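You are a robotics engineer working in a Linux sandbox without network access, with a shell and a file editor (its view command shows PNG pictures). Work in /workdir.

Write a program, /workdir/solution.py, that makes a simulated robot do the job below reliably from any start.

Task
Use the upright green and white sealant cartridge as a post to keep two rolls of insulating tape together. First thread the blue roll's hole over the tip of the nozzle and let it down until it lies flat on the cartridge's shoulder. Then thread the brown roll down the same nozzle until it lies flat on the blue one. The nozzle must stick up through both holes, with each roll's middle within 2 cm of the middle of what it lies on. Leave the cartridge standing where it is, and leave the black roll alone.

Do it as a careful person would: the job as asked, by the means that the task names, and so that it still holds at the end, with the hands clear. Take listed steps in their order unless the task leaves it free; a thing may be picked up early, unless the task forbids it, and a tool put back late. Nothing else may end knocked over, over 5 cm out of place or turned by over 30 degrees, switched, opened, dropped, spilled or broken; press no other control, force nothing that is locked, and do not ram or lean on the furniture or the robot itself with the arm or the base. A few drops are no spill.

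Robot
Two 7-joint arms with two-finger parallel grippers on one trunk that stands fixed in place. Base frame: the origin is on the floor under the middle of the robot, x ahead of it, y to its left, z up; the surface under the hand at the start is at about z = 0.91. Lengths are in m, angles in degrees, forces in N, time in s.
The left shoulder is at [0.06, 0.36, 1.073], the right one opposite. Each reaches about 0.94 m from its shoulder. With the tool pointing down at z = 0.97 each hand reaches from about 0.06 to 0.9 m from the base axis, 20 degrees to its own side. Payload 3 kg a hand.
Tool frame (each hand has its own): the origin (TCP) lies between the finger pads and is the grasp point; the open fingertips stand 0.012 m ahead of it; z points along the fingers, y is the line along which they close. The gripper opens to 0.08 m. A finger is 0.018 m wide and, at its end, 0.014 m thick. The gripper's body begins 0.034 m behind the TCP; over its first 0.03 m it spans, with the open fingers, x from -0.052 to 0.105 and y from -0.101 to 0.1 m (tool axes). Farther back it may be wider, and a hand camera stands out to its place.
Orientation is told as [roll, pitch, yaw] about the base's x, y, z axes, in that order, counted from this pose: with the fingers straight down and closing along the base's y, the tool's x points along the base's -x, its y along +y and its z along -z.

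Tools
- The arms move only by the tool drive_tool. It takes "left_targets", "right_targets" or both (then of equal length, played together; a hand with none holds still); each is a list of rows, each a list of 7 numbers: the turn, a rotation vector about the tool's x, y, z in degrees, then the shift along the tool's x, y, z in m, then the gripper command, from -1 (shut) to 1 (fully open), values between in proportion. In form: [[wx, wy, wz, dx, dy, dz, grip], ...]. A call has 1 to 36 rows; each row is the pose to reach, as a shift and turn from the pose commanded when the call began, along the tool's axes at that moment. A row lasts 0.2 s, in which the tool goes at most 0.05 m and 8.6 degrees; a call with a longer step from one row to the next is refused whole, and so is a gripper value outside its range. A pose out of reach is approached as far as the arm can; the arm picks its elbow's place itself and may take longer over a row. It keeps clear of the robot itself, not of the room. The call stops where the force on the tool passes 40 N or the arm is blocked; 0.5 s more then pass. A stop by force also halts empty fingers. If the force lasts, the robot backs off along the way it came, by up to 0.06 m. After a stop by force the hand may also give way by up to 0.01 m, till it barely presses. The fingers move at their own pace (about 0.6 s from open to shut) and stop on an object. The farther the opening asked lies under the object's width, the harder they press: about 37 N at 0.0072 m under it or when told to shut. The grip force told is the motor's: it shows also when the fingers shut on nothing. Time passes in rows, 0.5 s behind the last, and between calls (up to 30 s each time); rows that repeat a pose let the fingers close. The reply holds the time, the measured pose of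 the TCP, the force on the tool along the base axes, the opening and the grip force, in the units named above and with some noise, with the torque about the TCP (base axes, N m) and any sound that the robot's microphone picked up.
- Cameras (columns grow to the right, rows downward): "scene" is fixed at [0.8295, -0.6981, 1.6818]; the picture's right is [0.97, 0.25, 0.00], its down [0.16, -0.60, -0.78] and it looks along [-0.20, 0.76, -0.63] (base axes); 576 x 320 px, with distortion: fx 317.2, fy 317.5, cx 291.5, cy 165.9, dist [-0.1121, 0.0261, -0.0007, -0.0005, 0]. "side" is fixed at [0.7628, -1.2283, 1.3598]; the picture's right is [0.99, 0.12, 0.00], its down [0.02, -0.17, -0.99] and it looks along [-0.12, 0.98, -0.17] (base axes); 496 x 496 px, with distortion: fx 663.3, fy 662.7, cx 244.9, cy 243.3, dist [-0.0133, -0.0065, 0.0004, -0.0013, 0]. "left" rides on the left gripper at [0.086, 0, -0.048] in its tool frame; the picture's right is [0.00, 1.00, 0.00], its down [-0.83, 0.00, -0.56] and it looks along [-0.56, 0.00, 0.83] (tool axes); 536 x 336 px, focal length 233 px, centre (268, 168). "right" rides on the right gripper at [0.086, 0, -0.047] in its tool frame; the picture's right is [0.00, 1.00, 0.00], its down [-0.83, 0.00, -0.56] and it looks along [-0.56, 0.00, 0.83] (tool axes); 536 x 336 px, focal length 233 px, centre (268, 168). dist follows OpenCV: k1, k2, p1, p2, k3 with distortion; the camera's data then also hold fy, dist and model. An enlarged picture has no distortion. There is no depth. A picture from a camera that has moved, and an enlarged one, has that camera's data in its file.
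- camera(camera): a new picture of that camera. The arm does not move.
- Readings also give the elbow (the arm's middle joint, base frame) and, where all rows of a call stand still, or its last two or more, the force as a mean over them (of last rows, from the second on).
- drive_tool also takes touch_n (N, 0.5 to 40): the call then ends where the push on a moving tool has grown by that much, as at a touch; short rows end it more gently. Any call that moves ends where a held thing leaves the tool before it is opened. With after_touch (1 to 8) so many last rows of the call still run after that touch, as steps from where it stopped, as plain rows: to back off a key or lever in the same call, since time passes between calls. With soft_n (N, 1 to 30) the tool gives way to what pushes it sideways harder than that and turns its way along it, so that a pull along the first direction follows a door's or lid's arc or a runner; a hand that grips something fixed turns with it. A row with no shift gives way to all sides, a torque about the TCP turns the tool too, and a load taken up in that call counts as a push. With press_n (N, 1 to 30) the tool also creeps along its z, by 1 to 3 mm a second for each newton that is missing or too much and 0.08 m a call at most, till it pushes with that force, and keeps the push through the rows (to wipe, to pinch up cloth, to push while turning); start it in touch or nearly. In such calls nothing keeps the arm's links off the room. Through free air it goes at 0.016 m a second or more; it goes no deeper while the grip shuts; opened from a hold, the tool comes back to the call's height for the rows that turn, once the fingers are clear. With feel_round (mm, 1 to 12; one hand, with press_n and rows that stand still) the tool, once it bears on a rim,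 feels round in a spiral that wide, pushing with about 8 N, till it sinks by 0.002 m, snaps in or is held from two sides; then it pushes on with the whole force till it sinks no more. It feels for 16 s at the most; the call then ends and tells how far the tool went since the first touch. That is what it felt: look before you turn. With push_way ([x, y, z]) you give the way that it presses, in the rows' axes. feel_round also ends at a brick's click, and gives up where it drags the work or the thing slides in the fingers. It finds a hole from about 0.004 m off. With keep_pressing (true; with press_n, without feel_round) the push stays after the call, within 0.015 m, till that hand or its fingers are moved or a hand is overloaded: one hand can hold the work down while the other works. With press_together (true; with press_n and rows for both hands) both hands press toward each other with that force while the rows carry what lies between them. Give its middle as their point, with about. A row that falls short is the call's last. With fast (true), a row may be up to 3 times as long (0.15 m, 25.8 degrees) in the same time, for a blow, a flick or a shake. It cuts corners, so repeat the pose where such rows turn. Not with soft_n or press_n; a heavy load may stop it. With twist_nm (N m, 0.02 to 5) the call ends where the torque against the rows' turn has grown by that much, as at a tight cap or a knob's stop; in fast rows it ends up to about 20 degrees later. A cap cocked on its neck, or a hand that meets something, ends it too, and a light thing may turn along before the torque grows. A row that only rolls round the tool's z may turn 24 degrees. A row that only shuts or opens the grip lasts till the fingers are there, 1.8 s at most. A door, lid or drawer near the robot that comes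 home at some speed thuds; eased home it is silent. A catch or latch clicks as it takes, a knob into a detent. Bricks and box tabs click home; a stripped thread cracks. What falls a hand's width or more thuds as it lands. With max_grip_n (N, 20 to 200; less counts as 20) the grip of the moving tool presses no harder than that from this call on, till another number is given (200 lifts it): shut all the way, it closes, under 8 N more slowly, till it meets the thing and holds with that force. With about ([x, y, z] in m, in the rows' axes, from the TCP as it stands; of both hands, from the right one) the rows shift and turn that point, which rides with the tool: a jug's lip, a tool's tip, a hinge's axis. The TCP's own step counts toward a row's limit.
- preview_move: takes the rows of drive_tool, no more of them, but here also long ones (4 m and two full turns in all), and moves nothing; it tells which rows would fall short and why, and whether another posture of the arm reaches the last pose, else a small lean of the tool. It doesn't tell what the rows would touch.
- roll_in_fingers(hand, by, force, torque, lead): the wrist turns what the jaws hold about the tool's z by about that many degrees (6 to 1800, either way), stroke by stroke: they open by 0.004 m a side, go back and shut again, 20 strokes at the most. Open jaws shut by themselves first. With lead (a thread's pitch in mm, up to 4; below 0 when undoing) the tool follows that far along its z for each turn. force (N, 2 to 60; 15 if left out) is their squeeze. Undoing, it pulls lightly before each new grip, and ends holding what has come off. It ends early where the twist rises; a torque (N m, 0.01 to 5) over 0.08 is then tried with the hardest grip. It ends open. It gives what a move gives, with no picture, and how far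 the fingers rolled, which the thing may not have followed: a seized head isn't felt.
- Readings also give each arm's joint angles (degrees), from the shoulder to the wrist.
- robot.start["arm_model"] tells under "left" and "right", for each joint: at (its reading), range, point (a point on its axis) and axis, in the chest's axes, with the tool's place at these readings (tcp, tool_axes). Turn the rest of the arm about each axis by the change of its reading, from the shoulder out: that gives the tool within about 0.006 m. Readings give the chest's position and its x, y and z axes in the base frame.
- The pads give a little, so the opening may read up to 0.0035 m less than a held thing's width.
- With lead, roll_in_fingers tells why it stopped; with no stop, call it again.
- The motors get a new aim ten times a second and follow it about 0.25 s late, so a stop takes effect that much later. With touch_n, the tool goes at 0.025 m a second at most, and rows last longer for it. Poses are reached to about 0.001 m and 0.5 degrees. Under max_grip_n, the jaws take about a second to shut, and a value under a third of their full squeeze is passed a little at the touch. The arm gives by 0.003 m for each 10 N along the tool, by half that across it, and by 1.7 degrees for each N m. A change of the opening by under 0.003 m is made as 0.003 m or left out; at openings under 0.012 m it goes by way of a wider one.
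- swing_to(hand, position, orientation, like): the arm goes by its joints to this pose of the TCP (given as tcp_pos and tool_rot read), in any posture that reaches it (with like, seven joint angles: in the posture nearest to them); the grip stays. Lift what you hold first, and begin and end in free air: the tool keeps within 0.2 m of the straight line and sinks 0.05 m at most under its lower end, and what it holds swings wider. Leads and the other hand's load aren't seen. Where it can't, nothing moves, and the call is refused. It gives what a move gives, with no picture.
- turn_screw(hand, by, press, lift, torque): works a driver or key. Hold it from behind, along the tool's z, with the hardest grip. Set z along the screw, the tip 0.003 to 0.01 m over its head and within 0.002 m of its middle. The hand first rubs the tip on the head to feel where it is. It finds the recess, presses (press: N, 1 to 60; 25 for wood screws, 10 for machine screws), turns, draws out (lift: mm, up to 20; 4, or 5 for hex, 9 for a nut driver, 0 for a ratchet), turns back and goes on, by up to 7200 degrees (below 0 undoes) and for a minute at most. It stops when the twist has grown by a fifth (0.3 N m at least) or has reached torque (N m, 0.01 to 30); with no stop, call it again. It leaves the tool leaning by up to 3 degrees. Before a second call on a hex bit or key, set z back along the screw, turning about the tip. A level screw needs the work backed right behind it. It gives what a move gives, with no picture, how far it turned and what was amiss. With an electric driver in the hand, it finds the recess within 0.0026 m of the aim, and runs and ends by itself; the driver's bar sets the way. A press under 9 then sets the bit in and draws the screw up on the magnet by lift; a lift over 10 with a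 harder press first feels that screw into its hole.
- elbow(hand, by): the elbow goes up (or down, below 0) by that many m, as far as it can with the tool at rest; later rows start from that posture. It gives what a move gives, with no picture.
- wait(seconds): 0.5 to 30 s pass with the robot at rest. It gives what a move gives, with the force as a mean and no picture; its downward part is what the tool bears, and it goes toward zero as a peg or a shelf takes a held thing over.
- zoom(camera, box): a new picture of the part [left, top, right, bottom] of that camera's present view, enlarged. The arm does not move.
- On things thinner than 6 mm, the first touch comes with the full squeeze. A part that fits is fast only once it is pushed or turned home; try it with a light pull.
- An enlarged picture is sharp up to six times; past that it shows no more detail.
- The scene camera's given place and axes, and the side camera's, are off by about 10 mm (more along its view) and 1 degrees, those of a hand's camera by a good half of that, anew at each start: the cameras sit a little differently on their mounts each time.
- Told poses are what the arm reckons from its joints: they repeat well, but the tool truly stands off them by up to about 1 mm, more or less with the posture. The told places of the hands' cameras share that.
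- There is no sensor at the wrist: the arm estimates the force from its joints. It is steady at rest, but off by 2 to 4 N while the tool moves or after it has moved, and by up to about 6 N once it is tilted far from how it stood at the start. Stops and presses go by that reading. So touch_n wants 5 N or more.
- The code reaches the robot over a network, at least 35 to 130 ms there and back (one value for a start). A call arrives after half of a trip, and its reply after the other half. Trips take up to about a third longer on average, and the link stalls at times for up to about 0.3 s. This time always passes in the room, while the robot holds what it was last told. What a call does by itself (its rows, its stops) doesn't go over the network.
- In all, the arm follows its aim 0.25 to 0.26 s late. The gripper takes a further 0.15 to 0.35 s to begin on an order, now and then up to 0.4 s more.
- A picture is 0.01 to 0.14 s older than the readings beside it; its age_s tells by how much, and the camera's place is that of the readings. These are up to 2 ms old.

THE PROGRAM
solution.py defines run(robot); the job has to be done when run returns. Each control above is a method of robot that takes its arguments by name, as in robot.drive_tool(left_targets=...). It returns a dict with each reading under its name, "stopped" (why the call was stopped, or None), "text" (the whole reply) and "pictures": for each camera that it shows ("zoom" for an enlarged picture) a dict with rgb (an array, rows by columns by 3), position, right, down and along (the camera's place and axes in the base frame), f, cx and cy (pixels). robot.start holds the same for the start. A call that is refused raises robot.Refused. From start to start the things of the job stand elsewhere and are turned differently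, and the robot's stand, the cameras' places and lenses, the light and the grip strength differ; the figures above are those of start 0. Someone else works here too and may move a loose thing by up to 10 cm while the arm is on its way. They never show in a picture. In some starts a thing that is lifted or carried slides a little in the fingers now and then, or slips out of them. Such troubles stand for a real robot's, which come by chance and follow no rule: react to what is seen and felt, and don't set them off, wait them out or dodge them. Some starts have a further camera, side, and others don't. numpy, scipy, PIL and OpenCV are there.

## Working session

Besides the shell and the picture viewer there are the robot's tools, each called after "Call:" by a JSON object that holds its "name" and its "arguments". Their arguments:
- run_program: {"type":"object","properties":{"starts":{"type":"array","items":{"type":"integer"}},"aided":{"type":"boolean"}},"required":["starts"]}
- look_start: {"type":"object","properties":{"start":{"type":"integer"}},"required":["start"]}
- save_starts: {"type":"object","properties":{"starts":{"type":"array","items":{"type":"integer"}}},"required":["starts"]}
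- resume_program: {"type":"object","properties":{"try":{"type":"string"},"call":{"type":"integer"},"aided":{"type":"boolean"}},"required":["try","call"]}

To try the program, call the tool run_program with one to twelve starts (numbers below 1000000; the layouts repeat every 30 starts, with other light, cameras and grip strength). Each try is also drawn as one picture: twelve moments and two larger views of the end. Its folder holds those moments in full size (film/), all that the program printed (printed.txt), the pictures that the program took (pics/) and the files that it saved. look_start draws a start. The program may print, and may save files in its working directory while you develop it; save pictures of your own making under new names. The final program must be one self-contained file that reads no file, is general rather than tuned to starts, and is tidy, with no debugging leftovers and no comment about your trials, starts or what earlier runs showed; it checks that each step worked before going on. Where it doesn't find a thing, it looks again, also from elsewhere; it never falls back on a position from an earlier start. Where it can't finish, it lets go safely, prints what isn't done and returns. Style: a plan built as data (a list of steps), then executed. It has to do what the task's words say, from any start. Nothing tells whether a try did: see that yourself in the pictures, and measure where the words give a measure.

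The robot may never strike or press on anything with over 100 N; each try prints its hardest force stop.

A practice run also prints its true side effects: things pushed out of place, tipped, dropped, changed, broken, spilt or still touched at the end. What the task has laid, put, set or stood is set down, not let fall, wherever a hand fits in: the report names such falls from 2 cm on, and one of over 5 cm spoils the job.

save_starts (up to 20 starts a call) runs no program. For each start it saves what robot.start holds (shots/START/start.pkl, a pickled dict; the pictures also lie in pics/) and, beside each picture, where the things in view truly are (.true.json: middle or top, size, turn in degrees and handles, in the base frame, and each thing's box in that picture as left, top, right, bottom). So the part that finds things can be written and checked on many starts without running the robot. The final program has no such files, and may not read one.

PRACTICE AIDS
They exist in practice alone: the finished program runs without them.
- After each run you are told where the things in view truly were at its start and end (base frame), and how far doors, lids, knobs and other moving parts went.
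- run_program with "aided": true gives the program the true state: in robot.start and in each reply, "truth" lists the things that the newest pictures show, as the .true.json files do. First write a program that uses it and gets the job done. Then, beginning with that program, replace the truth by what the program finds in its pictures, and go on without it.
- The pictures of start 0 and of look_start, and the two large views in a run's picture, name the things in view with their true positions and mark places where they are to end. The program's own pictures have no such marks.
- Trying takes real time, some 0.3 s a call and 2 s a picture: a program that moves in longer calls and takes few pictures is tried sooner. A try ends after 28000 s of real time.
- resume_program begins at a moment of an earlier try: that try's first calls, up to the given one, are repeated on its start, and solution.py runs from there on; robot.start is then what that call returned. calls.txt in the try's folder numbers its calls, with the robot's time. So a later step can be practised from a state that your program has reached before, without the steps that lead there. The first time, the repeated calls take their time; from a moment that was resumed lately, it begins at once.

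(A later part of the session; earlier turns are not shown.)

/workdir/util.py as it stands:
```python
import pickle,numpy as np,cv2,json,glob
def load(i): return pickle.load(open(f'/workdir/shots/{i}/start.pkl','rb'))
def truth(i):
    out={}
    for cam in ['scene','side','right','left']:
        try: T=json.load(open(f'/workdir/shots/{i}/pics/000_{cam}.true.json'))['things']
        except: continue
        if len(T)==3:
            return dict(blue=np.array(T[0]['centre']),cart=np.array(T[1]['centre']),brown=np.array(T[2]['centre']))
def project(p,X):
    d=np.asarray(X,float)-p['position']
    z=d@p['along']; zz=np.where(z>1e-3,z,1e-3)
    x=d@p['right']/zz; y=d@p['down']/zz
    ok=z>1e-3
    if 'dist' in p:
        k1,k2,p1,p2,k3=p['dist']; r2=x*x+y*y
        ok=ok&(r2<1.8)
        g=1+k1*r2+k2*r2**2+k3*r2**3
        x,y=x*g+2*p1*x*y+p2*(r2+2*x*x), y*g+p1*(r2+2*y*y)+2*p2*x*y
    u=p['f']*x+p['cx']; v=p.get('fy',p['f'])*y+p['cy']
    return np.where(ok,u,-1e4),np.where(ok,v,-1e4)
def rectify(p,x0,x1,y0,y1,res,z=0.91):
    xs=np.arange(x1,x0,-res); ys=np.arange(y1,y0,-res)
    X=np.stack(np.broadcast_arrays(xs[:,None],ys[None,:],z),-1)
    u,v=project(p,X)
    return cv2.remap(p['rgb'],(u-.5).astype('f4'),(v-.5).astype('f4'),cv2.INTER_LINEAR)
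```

View /workdir/v/a.png

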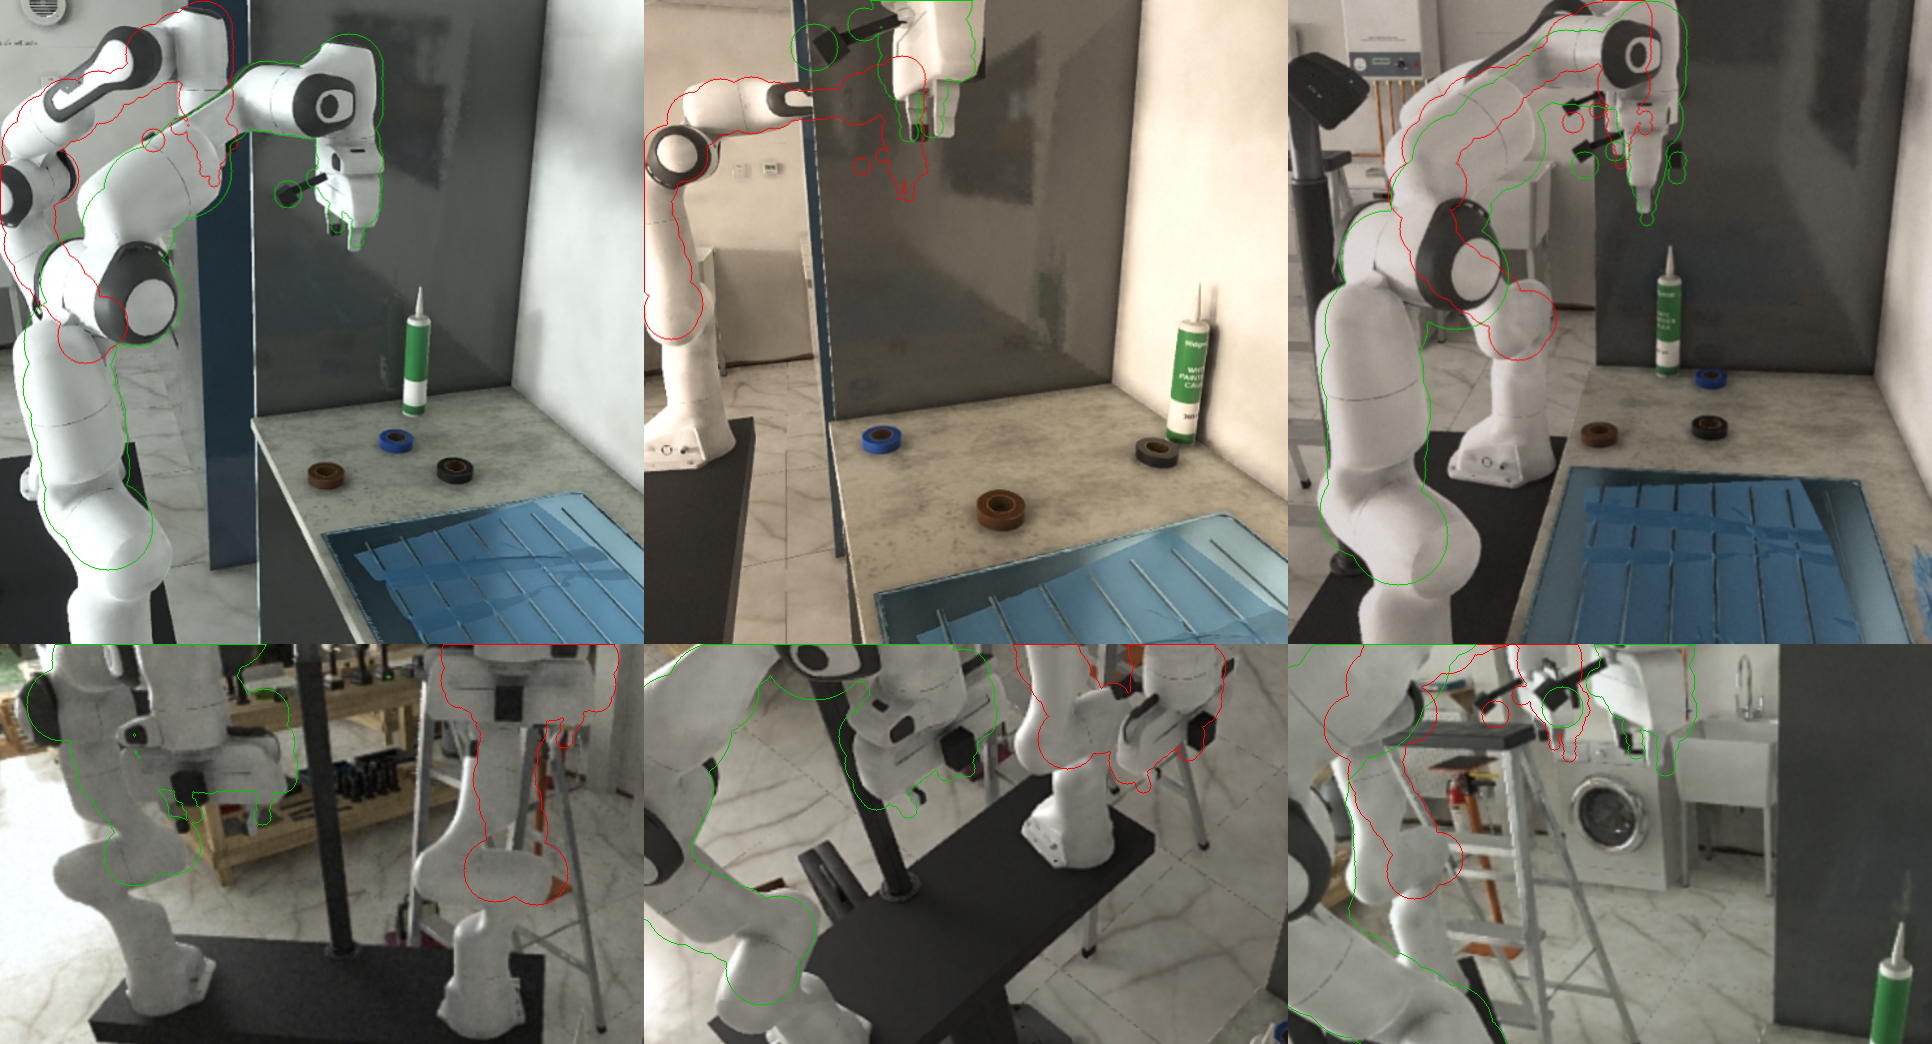

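```bash
cd /workdir; cat > kin.py <<'E'
import numpy as np
from scipy.spatial.transform import Rotation
UPPER, FORE, CRANK, WRIST, TOOL = 0.316, 0.384, 0.0825, 0.088, 0.207
DH=[(0,0,0),(0,0,-90),(0,UPPER,90),(CRANK,0,90),(-CRANK,FORE,-90),(0,0,90),(WRIST,0,90)]
SIGN=np.array([1,1,1,-1,1,-1,1]); ZERO=np.radians([0,0,0,0,0,180,180])
def chain(a,b,r,n): return [(*p,r) for p in np.linspace(a,b,n)]
LINKS={
 2: chain((0,0,-.075),(0,0,.075),.06,3)+chain((0,-.08,.03),(0,-.17,0),.06,3),
 3: chain((0,0,-.10),(.02,.01,-.05),.058,2)+chain((.0825,.02,0),(.0825,.06,0),.058,2),
 4: chain((0,0,.02),(0,0,.06),.058,2)+chain((-.06,.05,.01),(-.0825,.10,0),.058,2),
 5: [(0,0,-.225,.06),(0,.04,-.18,.052)]+chain((0,.075,-.14),(0,.09,-.05),.036,4)+chain((0,.04,0),(0,.082,0),.054,2),
 6: [(0,0,.008,.054),(.045,.02,.005,.054)]+chain((.088,.04,0),(.088,-.015,0),.052,3),
}
HAND=[(0,0,-.135,.05)]+[(0,y,-.125,.03) for y in(-.07,.07)]
HAND+=[(0,y,z,.026) for y in np.linspace(-.078,.078,7) for z in (-.092,-.064)]
HAND+=[(0,y,-.050,.0195) for y in np.linspace(-.081,.081,11)]
HAND+=[(-.041,y,z,.0135) for y in(-.007,.007) for z in(-.056,-.075)]
HAND+=[(.05,0,-.088,.016),(.095,0,-.066,.022)]
HAND+=[(0,s*y,z,r) for s in(-1,1) for y,z,r in((.047,.002,.0115),(.051,-.012,.011),(.056,-.026,.013))]
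def dot(a,b): return (a*b).sum(-1,keepdims=True)
def aim(heading,tilt):
    h,t=np.broadcast_arrays(np.radians(heading),np.radians(tilt))
    f=np.stack([np.cos(h),np.sin(h),0*h],-1); up=np.array([0,0,1.]); t=t[...,None]
    x=f*np.cos(t)+up*np.sin(t); z=f*np.sin(t)-up*np.cos(t)
    return np.stack([x,np.cross(z,x),z],-1)
def told(R): return Rotation.from_matrix(R@np.diag([-1,1,-1])).as_euler('xyz',degrees=True)
def untold(e): return Rotation.from_euler('xyz',e,degrees=True).as_matrix()@np.diag([-1,1,-1])
class Arm:
    def __init__(s,name):
        s.name=name
        s.m=np.array([1,1 if name=='right' else -1,1])
        s.base=np.array([.06,-.36,1.073])
        s.lo,s.hi=np.radians([[-164,164],[-99,99],[-164,164],[6,174],[-164,164],[-33,179],[-209,119]]).T
    def frames(s,q):
        q=np.atleast_2d(q); th=q*SIGN+ZERO
        R=np.broadcast_to(np.eye(3),(len(q),3,3)); p=np.broadcast_to(s.base,(len(q),3)); out=[]
        for i,(a,d,al) in enumerate(DH):
            x,y,z=R[...,0],R[...,1],R[...,2]
            if al: y,z=(z,-y) if al>0 else (-z,y)
            p=p+a*x+d*z
            c,sn=np.cos(th[:,i:i+1]),np.sin(th[:,i:i+1])
            R=np.stack([c*x+sn*y,c*y-sn*x,z],-1); out.append((p*s.m,R*s.m[:,None]))
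        out.append(((p+TOOL*R[...,2])*s.m,R*s.m[:,None]*s.m))
        return out
    def balls(s,q):
        F=s.frames(q); C=[];Rr=[]
        for k,b in list(LINKS.items())+[(8,HAND)]:
            b=np.array(b); p,R=F[k-1]
            C.append(p[:,None]+b[:,:3]@R.transpose(0,2,1)); Rr.append(b[:,3])
        return np.concatenate(C,1),np.concatenate(Rr)
    def ik(s,p,R,step=2):
        """all postures; returns q (n,7) and index of pose"""
        p=np.atleast_2d(p)*s.m; R=R.reshape(-1,3,3)*s.m[:,None]*s.m
        q7=np.arange(s.lo[6],s.hi[6],np.radians(step))
        idx=np.repeat(np.arange(len(p)),len(q7)); t7=np.tile(q7,len(p))[:,None]+ZERO[6]
        x7,y7,z7=R[idx,:,0],R[idx,:,1],R[idx,:,2]
        x6=np.cos(t7)*x7-np.sin(t7)*y7; z6=np.sin(t7)*x7+np.cos(t7)*y7; y6=-z7
        v=s.base-(p[idx]-TOOL*z7-WRIST*x6)
        A,B=np.hypot(UPPER,CRANK),np.hypot(FORE,CRANK)
        out=[];ii=[]
        with np.errstate(invalid='ignore',divide='ignore'):
            t4=-(np.arctan(CRANK/UPPER)+np.arctan(CRANK/FORE)+np.arccos((dot(v,v)-A*A-B*B)/(2*A*B)))
            c4,s4=np.cos(t4),np.sin(t4)
            a=CRANK-CRANK*c4-UPPER*s4; b=-FORE+CRANK*s4-UPPER*c4
            vx,vy=dot(v,x6),dot(v,y6)
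            for w in(1,-1):
                t6=np.arctan2(vx,vy)+w*np.arccos(b/np.hypot(vx,vy))
                z5=np.sin(t6)*x6+np.cos(t6)*y6; x5=np.cos(t6)*x6-np.sin(t6)*y6
                t5=np.arctan2(dot(v,z6)/a,dot(v,x5)/a)
                x4=np.cos(t5)*x5+np.sin(t5)*z6
                x3=c4*x4-s4*z5; z3=s4*x4+c4*z5
                for k in(1,-1):
                    t2=k*np.arccos(z3[:,2:]); t1=np.arctan2(k*z3[:,1:2],k*z3[:,:1])
                    x2=np.hstack([np.cos(t1)*np.cos(t2),np.sin(t1)*np.cos(t2),-np.sin(t2)])
                    z2=np.hstack([-np.sin(t1),np.cos(t1),0*t1])
                    t3=np.arctan2(dot(x3,z2),dot(x3,x2))
                    q=(np.hstack([t1,t2,t3,t4,t5,t6,t7])-ZERO)*SIGN
                    q=s.lo+(q-s.lo)%(2*np.pi)
                    ok=(q<s.hi).all(1)
                    out.append(q[ok]); ii.append(idx[ok])
        return np.concatenate(out),np.concatenate(ii)
E
python3 - <<'E'
from util import *; from kin import *
s=load(0)
for h in('left','right'):
    A=Arm(h);p,R=A.frames(np.radians(s['arm_model'][h]['at']))[-1]
    print(p,told(R[0]))
    q,i=A.ik([.7,.1,1.1],aim(30,45)); p,R=A.frames(q)[-1]
    print(len(q),np.abs(p-[.7,.1,1.1]).max(),np.abs(R-aim(30,45)).max())
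# pole
for i,uv in((24,(342/2+50,(948-644)/2)),(27,((900-644)/2+50,(888-644)/2))):
    p=load(i)['pictures']['scene']
    d=p['along']+p['right']*(uv[0]-p['cx'])/p['f']+p['down']*(uv[1]-p['cy'])/p['f']
    print(p['position']+d*(0.75-p['position'][2])/d[2])
E
cat kin.py > solution.py; cat >> solution.py <<'E'
import pickle
def run(robot):
    A=Arm('right'); out=[]; st={'r':robot.start}
    def go(p,h,t):
        q0=np.radians(st['r']['right_joint angles'])
        q,_=A.ik(p,aim(h,t)); C,r=A.balls(q)
        c=np.abs(q-q0).sum(1)+3*np.abs(q[:,2])
        k=c.argmin()
        st['r']=robot.swing_to(hand='right',position=list(p),orientation=list(told(aim(h,t))),like=list(np.degrees(q[k])))
        print('want',np.degrees(q[k]).round(1),'got',st['r']['right_joint angles'],st['r']['right_tcp_pos'],st['r']['clock'],st['r']['stopped'])
    def pic():
        r=robot.camera(camera='right'); out.append(r)
    def move(d,n,g=-1,**k):
        R=untold(st['r']['right_tool_rot']); d=R.T@np.array(d)
        st['r']=r=robot.drive_tool(right_targets=[[0,0,0,*(d*i/n),g] for i in range(1,n+1)],**k)
        print('moved',r['right_joint angles'],r['right_tcp_pos'],r['right_tool_rot'],r['right_contact_force'],r['stopped'],r['clock'])
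    go([.55,-.3,1.3],90,20); pic()
    go([.62,-.1,1.1],90,50); pic()
    go([.62,.05,1.0],90,50); pic()
    move([0,0,0],3)
    move([0,.07,0],4); pic()
    move([0,.06,0],12,touch_n=6)
    move([0,-.1,0],5)
    go([.6,-.3,1.1],90,50)
    go([.7,-.35,1.1],0,60); pic()
    go([.75,-.35,1.2],0,75); pic()
    go([.7,-.35,1.3],15,100); pic()
    go([.7,-.35,1.35],15,130); pic()
    pickle.dump(out,open('probe.pkl','wb'))
E
```

```text
[[0.38467057 0.14418511 1.39191825]] [0.00941571 0.03551815 0.00363073]
93 6.661338147750939e-16 9.43689570931383e-16
[[ 0.46865898 -0.21628215  1.38937964]] [-0.01003043 -0.06470341 -0.03077045]
74 6.661338147750939e-16 7.771561172376096e-16
[-0.13136825 -0.02268404  0.75      ]
[-0.1572841   0.02391648  0.75      ]
```

Call:
{"name": "run_program", "arguments": {"starts": [0], "aided": true}}

```text
start 0: the program ran to its end; ended at 23 s after 20 calls; force stops 0; side effects: none; picture: runs/004_start0/film.png
truly, at the start (base frame, m): roll of insulating tape middle [0.491, 0.107, 0.919], turned -79.0 degrees; caulk cartridge middle [0.891, -0.021, 1.051], turned 11.0 degrees; roll of insulating tape middle [0.731, -0.216, 0.919], turned 52.0 degrees
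truly, at the end (base frame, m): roll of insulating tape middle [0.491, 0.107, 0.919], turned -79.0 degrees; caulk cartridge middle [0.891, -0.021, 1.051], turned 11.0 degrees; roll of insulating tape middle [0.731, -0.216, 0.919], turned 52.0 degrees
want [ -4.3 -10.9   2.5  98.8  20.5  92.5  89. ] got [-4.7, -10.8, 2.9, 98.9, 20.8, 92.6, 88.9] [0.5502, -0.2997, 1.2998] 2.5 None
want [ 11.5   6.5   2.5 114.1  58.1  60.7  73. ] got [4.3, 6.5, 10.1, 114.4, 57.5, 60.1, 73.5] [0.6194, -0.0999, 1.1] 4.2 None
want [ 27.6  22.6   2.2 106.4  67.8  45.2  71. ] got [26.3, 22.7, 3.6, 106.4, 67.1, 44.8, 71.4] [0.6204, 0.05, 1.0004] 5.7 None
moved [26.3, 22.7, 3.7, 106.4, 67.2, 44.7, 71.3] [0.6203, 0.05, 1.0005] [-0.1, 50.0, -90.1] [0.3, 1.9, 1.2] None 7.8
moved [30.7, 28.5, 5.5, 98.4, 65.3, 40.7, 77.4] [0.6197, 0.1199, 0.9993] [-0.2, 49.9, -90.2] [1.4, -0.8, 1.5] None 9.2
moved [32.0, 30.6, 5.9, 95.5, 64.6, 39.7, 79.3] [0.6201, 0.141, 0.9995] [0.0, 50.0, -90.1] [1.2, 0.8, -0.6] stopped in row 6 (right hand): the force on the tool changed by as much as was asked; the commanded pose now lies on the row's line, as far along as the tool got 11.1
moved [24.7, 22.0, 4.5, 107.4, 67.0, 45.0, 70.7] [0.6207, 0.0407, 1.0003] [0.0, 50.0, -90.1] [0.9, -0.5, -0.9] None 12.7
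want [ 11.    2.3 -20.  117.7  51.5  77.8  61. ] got [9.1, 2.1, -18.0, 117.9, 51.4, 77.3, 60.9] [0.6, -0.3001, 1.0999] 14.4 None
want [ 29.2   8.5 -26.2 109.3 163.8  -3.4  21. ] got [40.6, 9.4, -36.3, 110.4, 153.1, -2.8, 34.2] [0.7003, -0.35, 1.0999] 17.6 None
want [ 49.8  10.8 -49.2 101.3 163.2   3.6  25. ] got [48.5, 10.8, -47.9, 100.8, 163.8, 2.8, 24.0] [0.7501, -0.3501, 1.2005] 18.9 None
want [  0.7  -9.2  -1.6 119.6 151.2  34.2  27. ] got [0.9, -9.2, -1.7, 119.5, 151.5, 33.8, 26.8] [0.6997, -0.3498, 1.3002] 21.1 None
want [ 38.   -7.  -39.5 124.1 163.6  69.8  13. ] got [36.5, -6.7, -38.2, 124.1, 163.6, 70.1, 13.4] [0.7005, -0.35, 1.3497] 23.1 None
```

```bash
cd /workdir; python3 - <<'E'
import pickle,cv2,numpy as np
from util import *
o=pickle.load(open('runs/004_start0/probe.pkl','rb'))
ims=[r['pictures']['right']['rgb'][:,:,::-1].copy() for r in o]
for r,im in zip(o,ims):
    p=r['pictures']['right']
    for a,b in (((.44,.17,.91),(1.05,.17,.91)),((1.05,.17,.91),(1.05,-.6,.91)),((.44,.17,.91),(.44,-.6,.91))):
        u,v=project(p,np.linspace(a,b,30))
        for x,y in zip(u,v): cv2.circle(im,(int(x),int(y)),1,(0,0,255),-1)
ims.append(ims[0]*0)
cv2.imwrite('v/a.png',np.vstack([np.hstack(ims[k:k+3]) for k in(0,3,6)]))
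p=o[2]['pictures']['right']; print(p['position'])
im=rectify(p,.6,.7,.12,.2,.002).astype(float).mean((0,2)); print(np.c_[np.arange(.2,.12,-.002)[:len(im)],im].round(3).tolist())
E
```

```text
[0.6207 0.0684 1.0973]
[[0.2, 54.587], [0.198, 54.827], [0.196, 55.36], [0.194, 55.307], [0.192, 55.547], [0.19, 55.933], [0.188, 55.78], [0.186, 55.773], [0.184, 55.02], [0.182, 54.247], [0.18, 53.473], [0.178, 53.447], [0.176, 53.613], [0.174, 53.0], [0.172, 52.447], [0.17, 51.333], [0.168, 50.12], [0.166, 47.547], [0.164, 41.827], [0.162, 35.16], [0.16, 44.307], [0.158, 69.44], [0.156, 66.82], [0.154, 70.687], [0.152, 75.32], [0.15, 79.1], [0.148, 83.127], [0.146, 84.0], [0.144, 84.62], [0.142, 87.733], [0.14, 88.34], [0.138, 90.16], [0.136, 93.027], [0.134, 93.313], [0.132, 93.86], [0.13, 95.127], [0.128, 95.593], [0.126, 96.573], [0.124, 98.587], [0.122, 99.867], [0.12, 100.747]]
```

View /workdir/v/a.png

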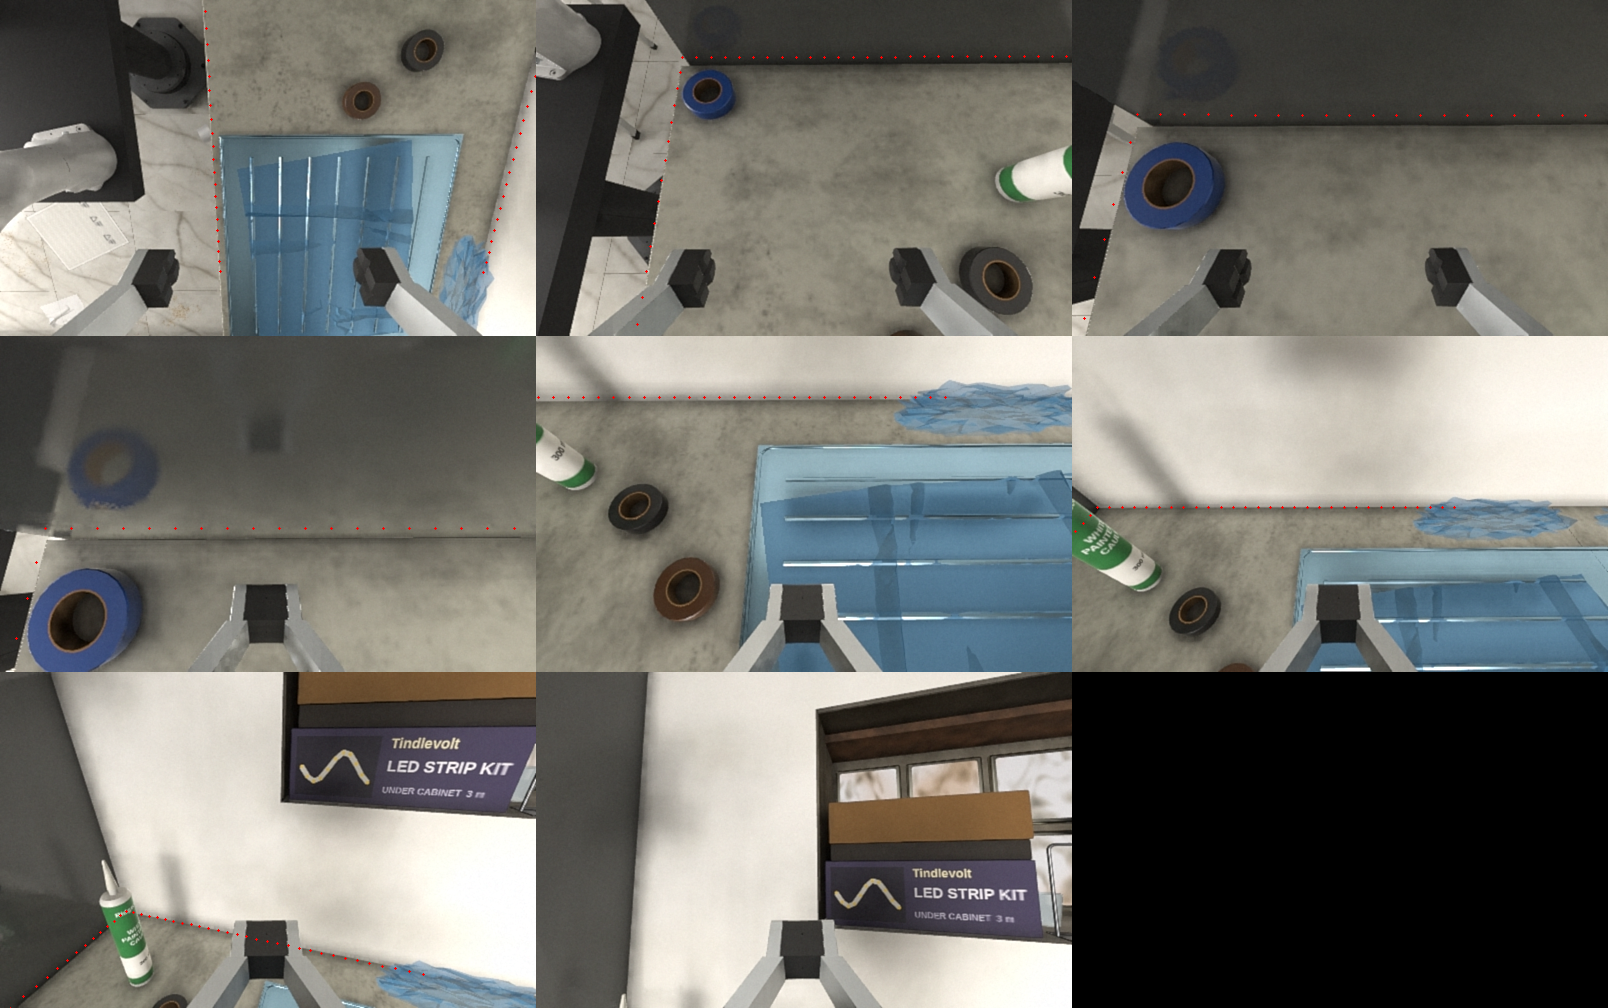

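```bash
cd /workdir; cat > solution.py <<'E'
import pickle,numpy as np
def run(robot):
    out={'start':robot.start}
    for h in('right','left'):
        r=robot.zoom(camera=h,box=[70,200,466,336]); out[h]=r
        print([(t['name'][:6],t['centre']) for t in r['truth'] if 'film' in t['name']])
    pickle.dump(out,open('probe.pkl','wb'))
E
python3 - <<'E'
from util import *; from kin import *
for i in range(0,40,2):
    s=load(i); o=[]
    for h in('right','left'):
        p=s['pictures'][h]; R=untold(s[h+'_tool_rot'])
        o+=[(R.T@(p['position']-s[h+'_tcp_pos'])).round(3),(R.T@p['along']).round(3),p['f'],p['rgb'].shape[:2]]
    print(i,*o,s['pictures']['scene']['rgb'].shape[:2],s['pictures']['side']['rgb'].shape[:2])
E
```

```text
0 [ 0.086 -0.001 -0.048] [-0.563 -0.     0.826] 233.1 (336, 536) [ 0.085 -0.001 -0.046] [-0.563  0.     0.827] 233.1 (336, 536) (320, 576) (496, 496)
2 [ 0.086  0.    -0.048] [-0.562 -0.     0.827] 233.1 (336, 536) [ 0.086  0.001 -0.047] [-0.563 -0.     0.827] 233.1 (336, 536) (320, 576) (496, 496)
4 [ 0.086 -0.    -0.048] [-0.563  0.001  0.826] 233.1 (336, 536) [ 0.086 -0.001 -0.046] [-0.562  0.     0.827] 233.1 (336, 536) (320, 576) (496, 496)
6 [ 0.087 -0.    -0.048] [-0.562 -0.     0.827] 233.1 (336, 536) [ 0.087 -0.001 -0.046] [-0.562 -0.     0.827] 233.1 (336, 536) (320, 576) (496, 496)
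8 [ 0.087 -0.    -0.048] [-0.564 -0.002  0.826] 233.1 (336, 536) [ 0.087 -0.001 -0.046] [-0.563 -0.002  0.826] 233.1 (336, 536) (320, 576) (496, 496)
10 [ 0.086  0.001 -0.048] [-0.564  0.     0.826] 233.1 (336, 536) [ 0.086  0.001 -0.046] [-0.564  0.     0.826] 233.1 (336, 536) (320, 576) (496, 496)
12 [ 0.086 -0.    -0.048] [-0.563 -0.001  0.827] 233.1 (336, 536) [ 0.085 -0.001 -0.046] [-0.562 -0.001  0.827] 233.1 (336, 536) (320, 576) (496, 496)
14 [ 0.086  0.001 -0.048] [-0.562  0.     0.827] 233.1 (336, 536) [ 0.087  0.001 -0.046] [-0.562 -0.     0.827] 233.1 (336, 536) (320, 576) (496, 496)
16 [ 0.085  0.    -0.048] [-0.564 -0.     0.826] 233.1 (336, 536) [ 0.085  0.001 -0.046] [-0.564  0.     0.826] 233.1 (336, 536) (320, 576) (496, 496)
18 [ 0.086 -0.001 -0.048] [-0.563 -0.     0.826] 233.1 (336, 536) [ 0.085 -0.001 -0.046] [-0.564  0.     0.826] 233.1 (336, 536) (320, 576) (496, 496)
20 [ 0.086 -0.    -0.048] [-0.563  0.001  0.826] 233.1 (336, 536) [ 0.086 -0.001 -0.047] [-0.564  0.001  0.826] 233.1 (336, 536) (320, 576) (496, 496)
22 [ 0.086 -0.    -0.048] [-0.562  0.001  0.827] 233.1 (336, 536) [ 0.086 -0.001 -0.046] [-0.562  0.001  0.827] 233.1 (336, 536) (320, 576) (496, 496)
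24 [ 0.086 -0.    -0.048] [-0.561 -0.001  0.828] 233.1 (336, 536) [ 0.084 -0.001 -0.046] [-0.561 -0.     0.828] 233.1 (336, 536) (320, 576) (496, 496)
26 [ 0.086  0.    -0.048] [-0.561  0.001  0.828] 233.1 (336, 536) [ 0.087 -0.001 -0.046] [-0.561  0.002  0.828] 233.1 (336, 536) (320, 576) (496, 496)
28 [ 0.086  0.    -0.048] [-0.562  0.001  0.827] 233.1 (336, 536) [ 0.087 -0.    -0.046] [-0.562  0.     0.827] 233.1 (336, 536) (320, 576) (496, 496)
30 [ 0.086  0.    -0.048] [-0.562  0.001  0.827] 233.1 (336, 536) [ 0.087  0.    -0.046] [-0.562  0.001  0.827] 233.1 (336, 536) (320, 576) (496, 496)
32 [ 0.085  0.    -0.048] [-0.562 -0.001  0.827] 233.1 (336, 536) [ 0.085  0.001 -0.046] [-0.562 -0.002  0.827] 233.1 (336, 536) (320, 576) (496, 496)
34 [ 0.086 -0.001 -0.048] [-0.562 -0.001  0.827] 233.1 (336, 536) [ 0.085 -0.001 -0.046] [-0.562 -0.001  0.827] 233.1 (336, 536) (320, 576) (496, 496)
36 [ 0.086  0.    -0.048] [-0.562 -0.     0.827] 233.1 (336, 536) [ 0.087  0.001 -0.046] [-0.563 -0.001  0.826] 233.1 (336, 536) (320, 576) (496, 496)
38 [ 0.086  0.    -0.048] [-0.563  0.     0.826] 233.1 (336, 536) [ 0.087 -0.    -0.047] [-0.562  0.     0.827] 233.1 (336, 536) (320, 576) (496, 496)
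```

Call:
{"name": "run_program", "arguments": {"starts": [1,2], "aided": true}}

```text
start 1: the program ran to its end; ended at 0 s after 2 calls; force stops 0; side effects: none; picture: runs/005_start1/film.png
truly, at the start (base frame, m): roll of insulating tape middle [0.425, 0.175, 0.919], turned 177.0 degrees; caulk cartridge middle [0.629, -0.013, 1.051], turned 16.0 degrees; roll of insulating tape middle [0.615, -0.158, 0.919], turned -172.0 degrees
truly, at the end (base frame, m): roll of insulating tape middle [0.425, 0.175, 0.919], turned 177.0 degrees; caulk cartridge middle [0.629, -0.013, 1.051], turned 16.0 degrees; roll of insulating tape middle [0.615, -0.158, 0.919], turned -172.0 degrees
[]
[]

start 2: the program ran to its end; ended at 0 s after 2 calls; force stops 0; side effects: none; picture: runs/005_start2/film.png
truly, at the start (base frame, m): roll of insulating tape middle [0.451, 0.443, 0.919], turned -70.0 degrees; caulk cartridge middle [0.359, 0.483, 1.051], turned -39.0 degrees; roll of insulating tape middle [0.246, 0.174, 0.919], turned 31.0 degrees
truly, at the end (base frame, m): roll of insulating tape middle [0.451, 0.443, 0.919], turned -70.0 degrees; caulk cartridge middle [0.359, 0.483, 1.051], turned -39.0 degrees; roll of insulating tape middle [0.246, 0.174, 0.919], turned 31.0 degrees
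[]
[]
```

```bash
cd /workdir; python3 - <<'E'
import pickle,cv2,numpy as np
ims=[]
for i in(1,2):
    o=pickle.load(open(f'runs/005_start{i}/probe.pkl','rb'))
    for h in('right','left'):
        p=o[h]['pictures']['zoom']; print(p['f'],p['cx'],p['cy'],p['rgb'].shape)
        im=p['rgb'][:,:,::-1]
        im=(255*(im/255.)**0.6).astype('u1')
        ims.append(cv2.resize(im[150:],None,fx=1.8,fy=1.8,interpolation=cv2.INTER_CUBIC))
cv2.imwrite('v/a.png',np.vstack([np.hstack(ims[:2]),np.hstack(ims[2:])]))
E
```

```text
315.5 268.0 108.6 (336, 536, 3)
315.5 268.0 108.6 (336, 536, 3)
315.5 268.0 108.6 (336, 536, 3)
315.5 268.0 108.6 (336, 536, 3)
```

View /workdir/v/a.png

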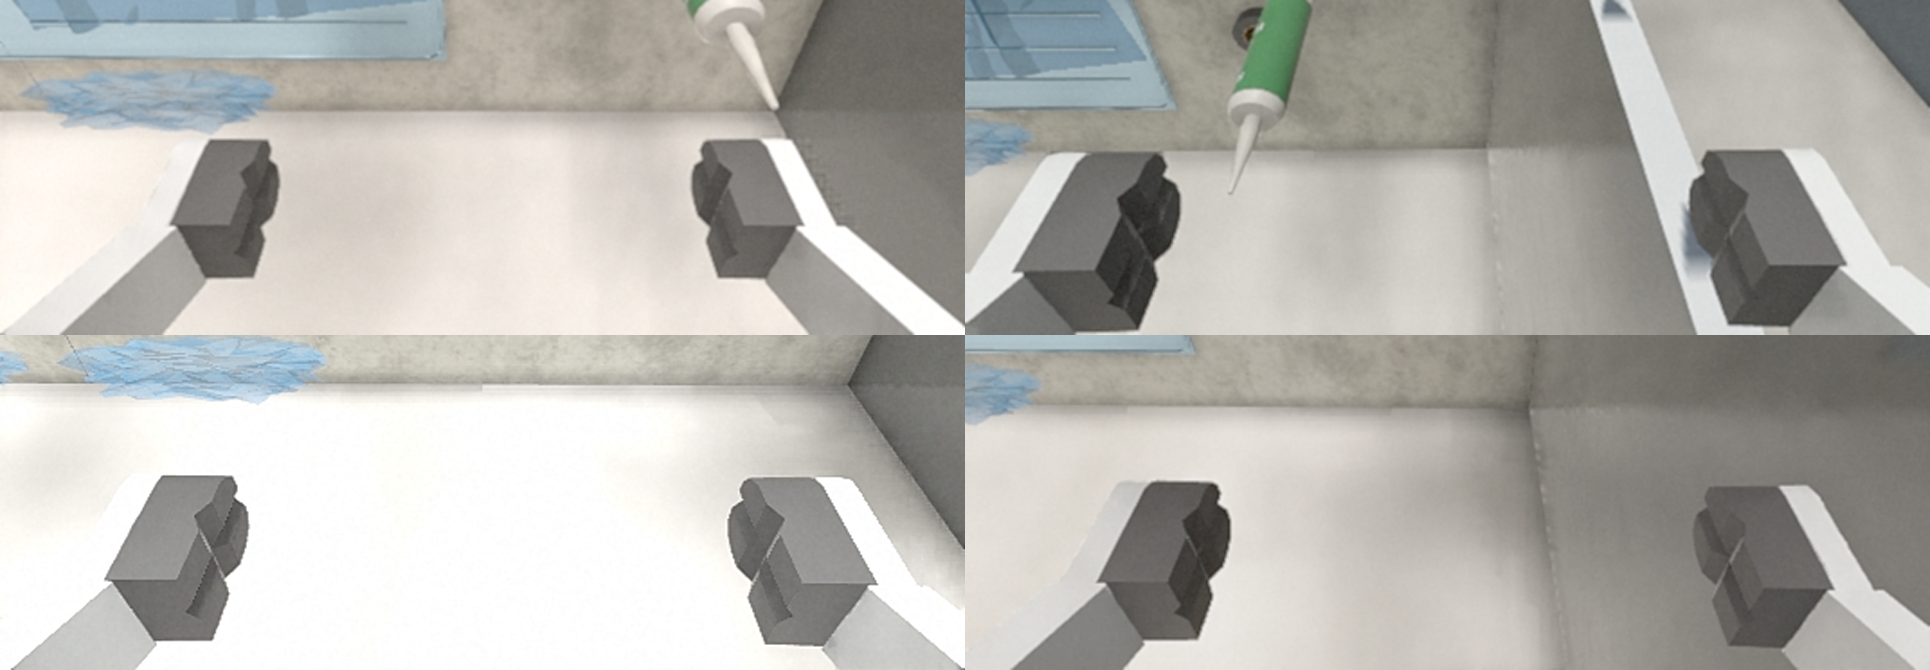

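```bash
cd /workdir
python3 - <<'E'
import pickle,cv2,numpy as np
from util import *
o=pickle.load(open('runs/003_start0/probe.pkl','rb'))
p=o[0]['pictures']['zoom']
for z in (1.193,1.128,1.118): print(z,project(p,[.891,-.021,z]),project(p,[.891+.0025,-.021-.0239,z]))
# band heights from many side pictures
for i in (0,1,5,6,12,14):
    p=load(i)['pictures']['side']; c=truth(i)['cart']
    d=p['position'][:2]-c[:2]; d/=np.hypot(*d); n=np.array([-d[1],d[0]])
    zs=np.arange(.86,1.24,.0005); off=np.arange(-.07,.07,.001)
    X=np.zeros((len(zs),len(off),3)); X[...,:2]=c[:2]+d*.024+off[None,:,None]*n; X[...,2]=zs[:,None]
    u,v=project(p,X); im=cv2.remap(p['rgb'].astype('f4'),(u-.5).astype('f4'),(v-.5).astype('f4'),1)
    g=im[...,1]-(im[...,0]+im[...,2])/2
    k=int(round((np.clip(g-25,0,None).sum(0)*np.arange(len(off))).sum()/np.clip(g-25,0,None).sum()))
    pr=np.percentile(g[:,k-9:k+10],85,axis=1); b=pr>pr.max()*.5
    e=zs[1:][b[1:]!=b[:-1]]; print(i,(e-e[-1]).round(4))
E
```

```text
1.193 (array(253.27570316), array(106.25778735)) (array(270.77832959), array(117.98334602))
1.128 (array(244.71996794), array(324.84144863)) (array(261.88649263), array(340.83405365))
1.118 (array(243.41769743), array(358.1121201)) (array(260.53335488), array(374.74692295))
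0 [-0.197  -0.179  -0.1235  0.    ]
1 [-0.199  -0.18   -0.1245  0.    ]
5 [-0.193 -0.18  -0.123  0.   ]
6 [-0.2   -0.18  -0.125  0.   ]
12 [-0.1955 -0.179  -0.122   0.    ]
14 [-0.1975 -0.1795 -0.1235  0.    ]
```

```bash
cd /workdir; cat > vis.py <<'E'
import cv2
import numpy as np
from scipy.ndimage import maximum_filter1d, uniform_filter1d
from scipy.spatial.transform import Rotation

UP = np.array([0.0, 0.0, 1.0])
COUNTER_Z, COUNTER_DEPTH, SINK_FROM_PANEL = 0.91, 0.605, 0.445
ROLL_R, CORE_R, HOLE_R, ROLL_H = 0.034, 0.0193, 0.0187, 0.019
TUBE_R, SHOULDER_Z, TIP_Z = 0.024, COUNTER_Z + 0.216, COUNTER_Z + 0.283
LABEL_Z = COUNTER_Z + np.array([0.007, 0.027, 0.083, 0.2065])
HUES = {"blue": np.array([-0.5, -0.5, 1.0]), "brown": np.array([1.0, -0.6, -0.4]),
        "black": np.array([-0.25, -0.25, -0.25]), "green": np.array([-0.5, 1.0, -0.5]),
        "light": np.full(3, 1 / 3)}


def unit(v):
    return v / np.maximum(np.linalg.norm(v, axis=-1, keepdims=True), 1e-12)


def turned(rotvec):
    return Rotation.from_rotvec(rotvec).as_matrix()


def circle(count):
    angle = (np.arange(count) + 0.5) * 2 * np.pi / count
    return np.stack([np.cos(angle), np.sin(angle), 0 * angle], -1)


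class View:
    """A picture in logarithmic colours, with the camera that took it."""

    def __init__(self, picture, tool=None, mount=None):
        self.log = cv2.GaussianBlur(np.log(picture["rgb"].astype(np.float32) + 16), (0, 0), 0.7)
        self.origin = np.array(picture["position"], float)
        self.axes = np.array([picture[k] for k in ("right", "down", "along")], float).T
        self.focal = np.array([picture["f"], picture.get("fy", picture["f"])])
        self.centre = np.array([picture["cx"], picture["cy"]]) - 0.5
        self.dist = picture.get("dist")
        self.tool = tool
        if mount is not None:
            self.origin = self.origin + self.axes @ mount[:3]
            self.axes = self.axes @ turned(mount[3:])

    def project(self, points):
        local = (points - self.origin) @ self.axes
        ahead = local[..., 2:] > 0.01
        xy = local[..., :2] / np.where(ahead, local[..., 2:], 1)
        if self.dist is not None:
            k1, k2, p1, p2, k3 = self.dist
            r2 = (xy ** 2).sum(-1, keepdims=True)
            ahead = ahead & (r2 < 2)
            cross = 2 * xy[..., :1] * xy[..., 1:]
            xy = (xy * (1 + r2 * (k1 + r2 * (k2 + r2 * k3)))
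                  + cross * [p1, p2] + (r2 + 2 * xy ** 2) * [p2, p1])
        return np.where(ahead, xy * self.focal + self.centre, -1e3)

    def inside(self, pixels, border=1):
        return ((pixels > border) & (pixels < np.array(self.log.shape[1::-1]) - 1 - border)).all(-1)

    def colours(self, pixels):
        flat = np.clip(pixels, -1e3, 1e4).reshape(-1, 2).astype(np.float32)
        padded = np.resize(flat, (-(-len(flat) // 256), 256, 2))
        values = cv2.remap(self.log, padded, None, cv2.INTER_LINEAR, borderMode=cv2.BORDER_REPLICATE)
        return values.reshape(-1, 3)[:len(flat)].reshape(*pixels.shape[:-1], 3)

    def hue(self, points, name):
        """How strongly the picture shows a hue at these points (nan outside the picture)."""
        pixels = self.project(points)
        return np.where(self.inside(pixels), self.colours(pixels) @ HUES[name], np.nan)

    def sees(self, points):
        """Which points lie in the picture and not behind the fingers of the camera's own hand."""
        seen = self.inside(self.project(points), 3)
        if self.tool is not None:
            position, axes, width = self.tool
            eye = (self.origin - position) @ axes
            local = (points - position) @ axes
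            for x in (0.0105, 0.0, -0.0105):
                share = (x - eye[0]) / np.minimum(local[..., 0] - eye[0], -1e-6)
                hit = eye + share[..., None] * (local - eye)
                aside, z = np.abs(hit[..., 1]) - width / 2, hit[..., 2]
                flare = np.clip(-0.006 - z, 0, 0.016)
                seen &= ~((share < 1) & (z < 0.0135) & (aside > -0.001) & (aside < 0.0155 + flare))
        return seen


class Outline:
    """Points on the edges of a thing: each has a tangent, a side, and the colour change toward that side."""

    def __init__(self):
        self.parts = []

    def add(self, points, tangent, side, change, shown=True, line=False):
        n = len(points)
        self.parts.append([points] + [np.broadcast_to(v, (n, 3)) for v in (tangent, side, change)]
                          + [np.broadcast_to(v, n) for v in (shown, line)])
        return self

    def edge(self, start, end, count, side, change, shown=True):
        return self.add(np.linspace(start, end, count), unit(np.subtract(end, start)), side, change, shown)

    def arrays(self):
        return [np.concatenate(column) for column in zip(*self.parts)]


def fit_outline(view, outline_of, guess, spread, reaches, faintest=0.06, hidden=True):
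    """Moves a model's parameters until its outline lies on the picture's edges.

    Returns the parameters, the share of the outline in view that found an edge, and their covariance.
    """
    guess, spread = np.array(guess, float), np.array(spread, float)
    x, share, cover = guess.copy(), 0.0, np.diag(spread ** 2)
    for reach in reaches:
        points, tangent, side, change, shown, line = outline_of(x).arrays()
        use = shown & (view.sees(points) if hidden else view.inside(view.project(points), 3))
        if use.sum() < 12:
            return x, 0.0, cover
        points, tangent, side, change, line = (v[use] for v in (points, tangent, side, change, line))
        pixels = view.project(points)
        normal = unit(view.project(points + 1e-4 * tangent) - pixels)[:, ::-1] * [1, -1]
        normal *= np.sign(((view.project(points + 1e-4 * side) - pixels) * normal).sum(1))[:, None]
        steps = np.arange(-reach - 2, reach + 2.1, 0.5)
        profile = (view.colours(pixels[:, None] + steps[:, None] * normal[:, None]) * change[:, None]).sum(-1)
        ridge = profile[:, 4:-4] - np.maximum(profile[:, :-8], profile[:, 8:]) * 0.5 \
            - (profile[:, :-8] + profile[:, 8:]) * 0.25
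        response = np.where(line[:, None], ridge, profile[:, 6:-2] - profile[:, 2:-6])
        steps = steps[4:-4]
        peak = (response * np.exp(-0.5 * (steps / reach) ** 2))[:, 1:-1].argmax(1) + 1
        before, top, after = (response[np.arange(len(peak)), peak + k] for k in (-1, 0, 1))
        offset = steps[peak] + np.clip(0.25 * (after - before) / np.maximum(2 * top - before - after, 1e-6),
                                       -0.5, 0.5)
        strength = np.clip(top / faintest - 0.5, 0, 1)
        slope = np.stack([((view.project(outline_of(x + 1e-2 * d).arrays()[0][use]) - pixels) * normal).sum(1)
                          for d in np.diag(spread)], 1) / 1e-2
        move = np.zeros(len(x))
        for scale in np.geomspace(reach, max(0.5, reach / 6), 6):
            weight = strength / (1 + ((offset - slope @ move) / scale) ** 2) ** 2
            normal_matrix = (slope.T * weight) @ slope / 2 + np.eye(len(x))
            move = np.linalg.solve(normal_matrix, (slope.T * weight) @ offset / 2 + (guess - x) / spread)
        x = x + move * spread
        share = float(np.mean((np.abs(offset - slope @ move) < 1.2) & (top > faintest)))
        cover = np.linalg.inv(normal_matrix) * np.outer(spread, spread)
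    return x, share, cover


# ---- the hand camera's mount
PAD = [0.0088, 0.0078, 0.0058, -0.0055, 0.0118]

def pad_outline(width):
    """The edges of the two dark finger pads that face the hand's camera, in the tool frame."""
    a, thick, root, back, tip = PAD
    outline, light = Outline(), HUES["light"]
    for s in (1, -1):
        y = s * width / 2
        outline.edge((a, y + s * thick, back + 0.001), (a, y + s * thick, tip - 0.004), 12, (0, s, 0), light)
        outline.edge((a - 0.003, y + s * root, back), (-a + 0.002, y + s * root, back), 10, (0, s, 0), light)
        outline.edge((a - 0.001, y + s * 0.001, tip), (a - 0.001, y + s * 0.007, tip), 8, (0, 0, 1), light)
        outline.edge((-a, y + s * 0.001, back), (-a, y + s * 0.005, back), 8, (0, 0, -1), light)
        outline.edge((-a, y, back + 0.0005), (-a, y, back + 0.005), 5, (0, -s, 0), light)
    return outline


def find_mount(picture, tool):
    """How the hand camera truly sits, as shift and turn in its own axes, from where it shows the pads."""
    view = View(picture)
    position, axes, width = tool
    points, tangent, side, change, _, _ = pad_outline(width).arrays()
    points, tangent, side = position + points @ axes.T, tangent @ axes.T, side @ axes.T
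    grid = np.stack(np.meshgrid(*(np.arange(-r, r + 1, 1.0) / 1000 for r in (12, 12)),
                                np.arange(-22, 23, 2) / 1000), -1).reshape(-1, 3)
    pixels = view.project(points)
    normal = unit(view.project(points + 1e-4 * tangent) - pixels)[:, ::-1] * [1, -1]
    normal *= np.sign(((view.project(points + 1e-4 * side) - pixels) * normal).sum(1))[:, None]
    pixels = view.project(points - (grid @ view.axes.T)[:, None])
    contrast = (view.colours(pixels + 2.5 * normal) - view.colours(pixels - 2.5 * normal)).mean(-1)
    start = grid[np.clip(contrast, -0.2, 0.7).sum(1).argmax()]

    def outline_of(x):
        local = ((points - view.origin) @ view.axes - x[:3]) @ turned([0, 0, x[3]])
        return Outline().add(view.origin + local @ view.axes.T, tangent, side, change)

    x, share, _ = fit_outline(view, outline_of, [*start, 0], [0.005] * 3 + [0.008], (4, 3, 2), 0.12, False)
    return np.array([*x[:3], 0, 0, x[3]]), share
E
cat > t_mount.py <<'E'
from util import *; from kin import untold; import vis; from vis import *
import time
res=[];ims=[]
t=time.time()
for i in range(40):
    s=load(i)
    for h in('right','left'):
        tool=(np.array(s[h+'_tcp_pos']),untold(s[h+'_tool_rot']),s[h+'_width'])
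        m,sh=find_mount(s['pictures'][h],tool); res.append([*m[:3]*1000,np.degrees(m[5]),sh])
        v=View(s['pictures'][h],tool,m)
        px=v.project(tool[0]+pad_outline(.08).arrays()[0]@tool[1].T)
        im=cv2.resize(s['pictures'][h]['rgb'][230:,100:440,::-1],None,fx=2.8,fy=2.8,interpolation=cv2.INTER_CUBIC)
        for a,b in (px-[100,230]+.5)*2.8: cv2.circle(im,(int(a),int(b)),1,(0,0,255),-1)
        ims.append(im)
res=np.array(res); print(time.time()-t); np.set_printoptions(precision=2,suppress=True)
print('right',res[::2].mean(0),'left',res[1::2].mean(0),res.std(0),res.min(0),res.max(0)); o=res[:,4].argsort(); print(res[o[:8]])
k=list(o[:4])+list(o[-4:])
cv2.imwrite('v/a.png',np.vstack([np.hstack([ims[k[j]],ims[k[j+1]]]) for j in range(0,8,2)]))
E
python3 t_mount.py
```

```text
9.297422409057617
right [-0.48 -1.29  4.75 -0.02  0.56] left [-0.61  1.53  3.13  0.01  0.54] [2.93 3.24 6.54 0.2  0.08] [-7.19 -6.46 -8.12 -0.47  0.48] [ 7.24  9.05 19.78  0.51  0.81]
[[-3.23 -2.22  4.45 -0.04  0.48]
 [-0.94 -2.05  2.57  0.13  0.48]
 [ 3.06 -3.29  6.44 -0.11  0.48]
 [-3.3   4.79  5.73 -0.16  0.48]
 [-0.04  3.7  -1.94  0.14  0.49]
 [-1.45 -0.53  9.2  -0.32  0.49]
 [-4.12  1.69  9.76  0.    0.49]
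 [-4.61  5.32  8.94  0.48  0.49]]
```

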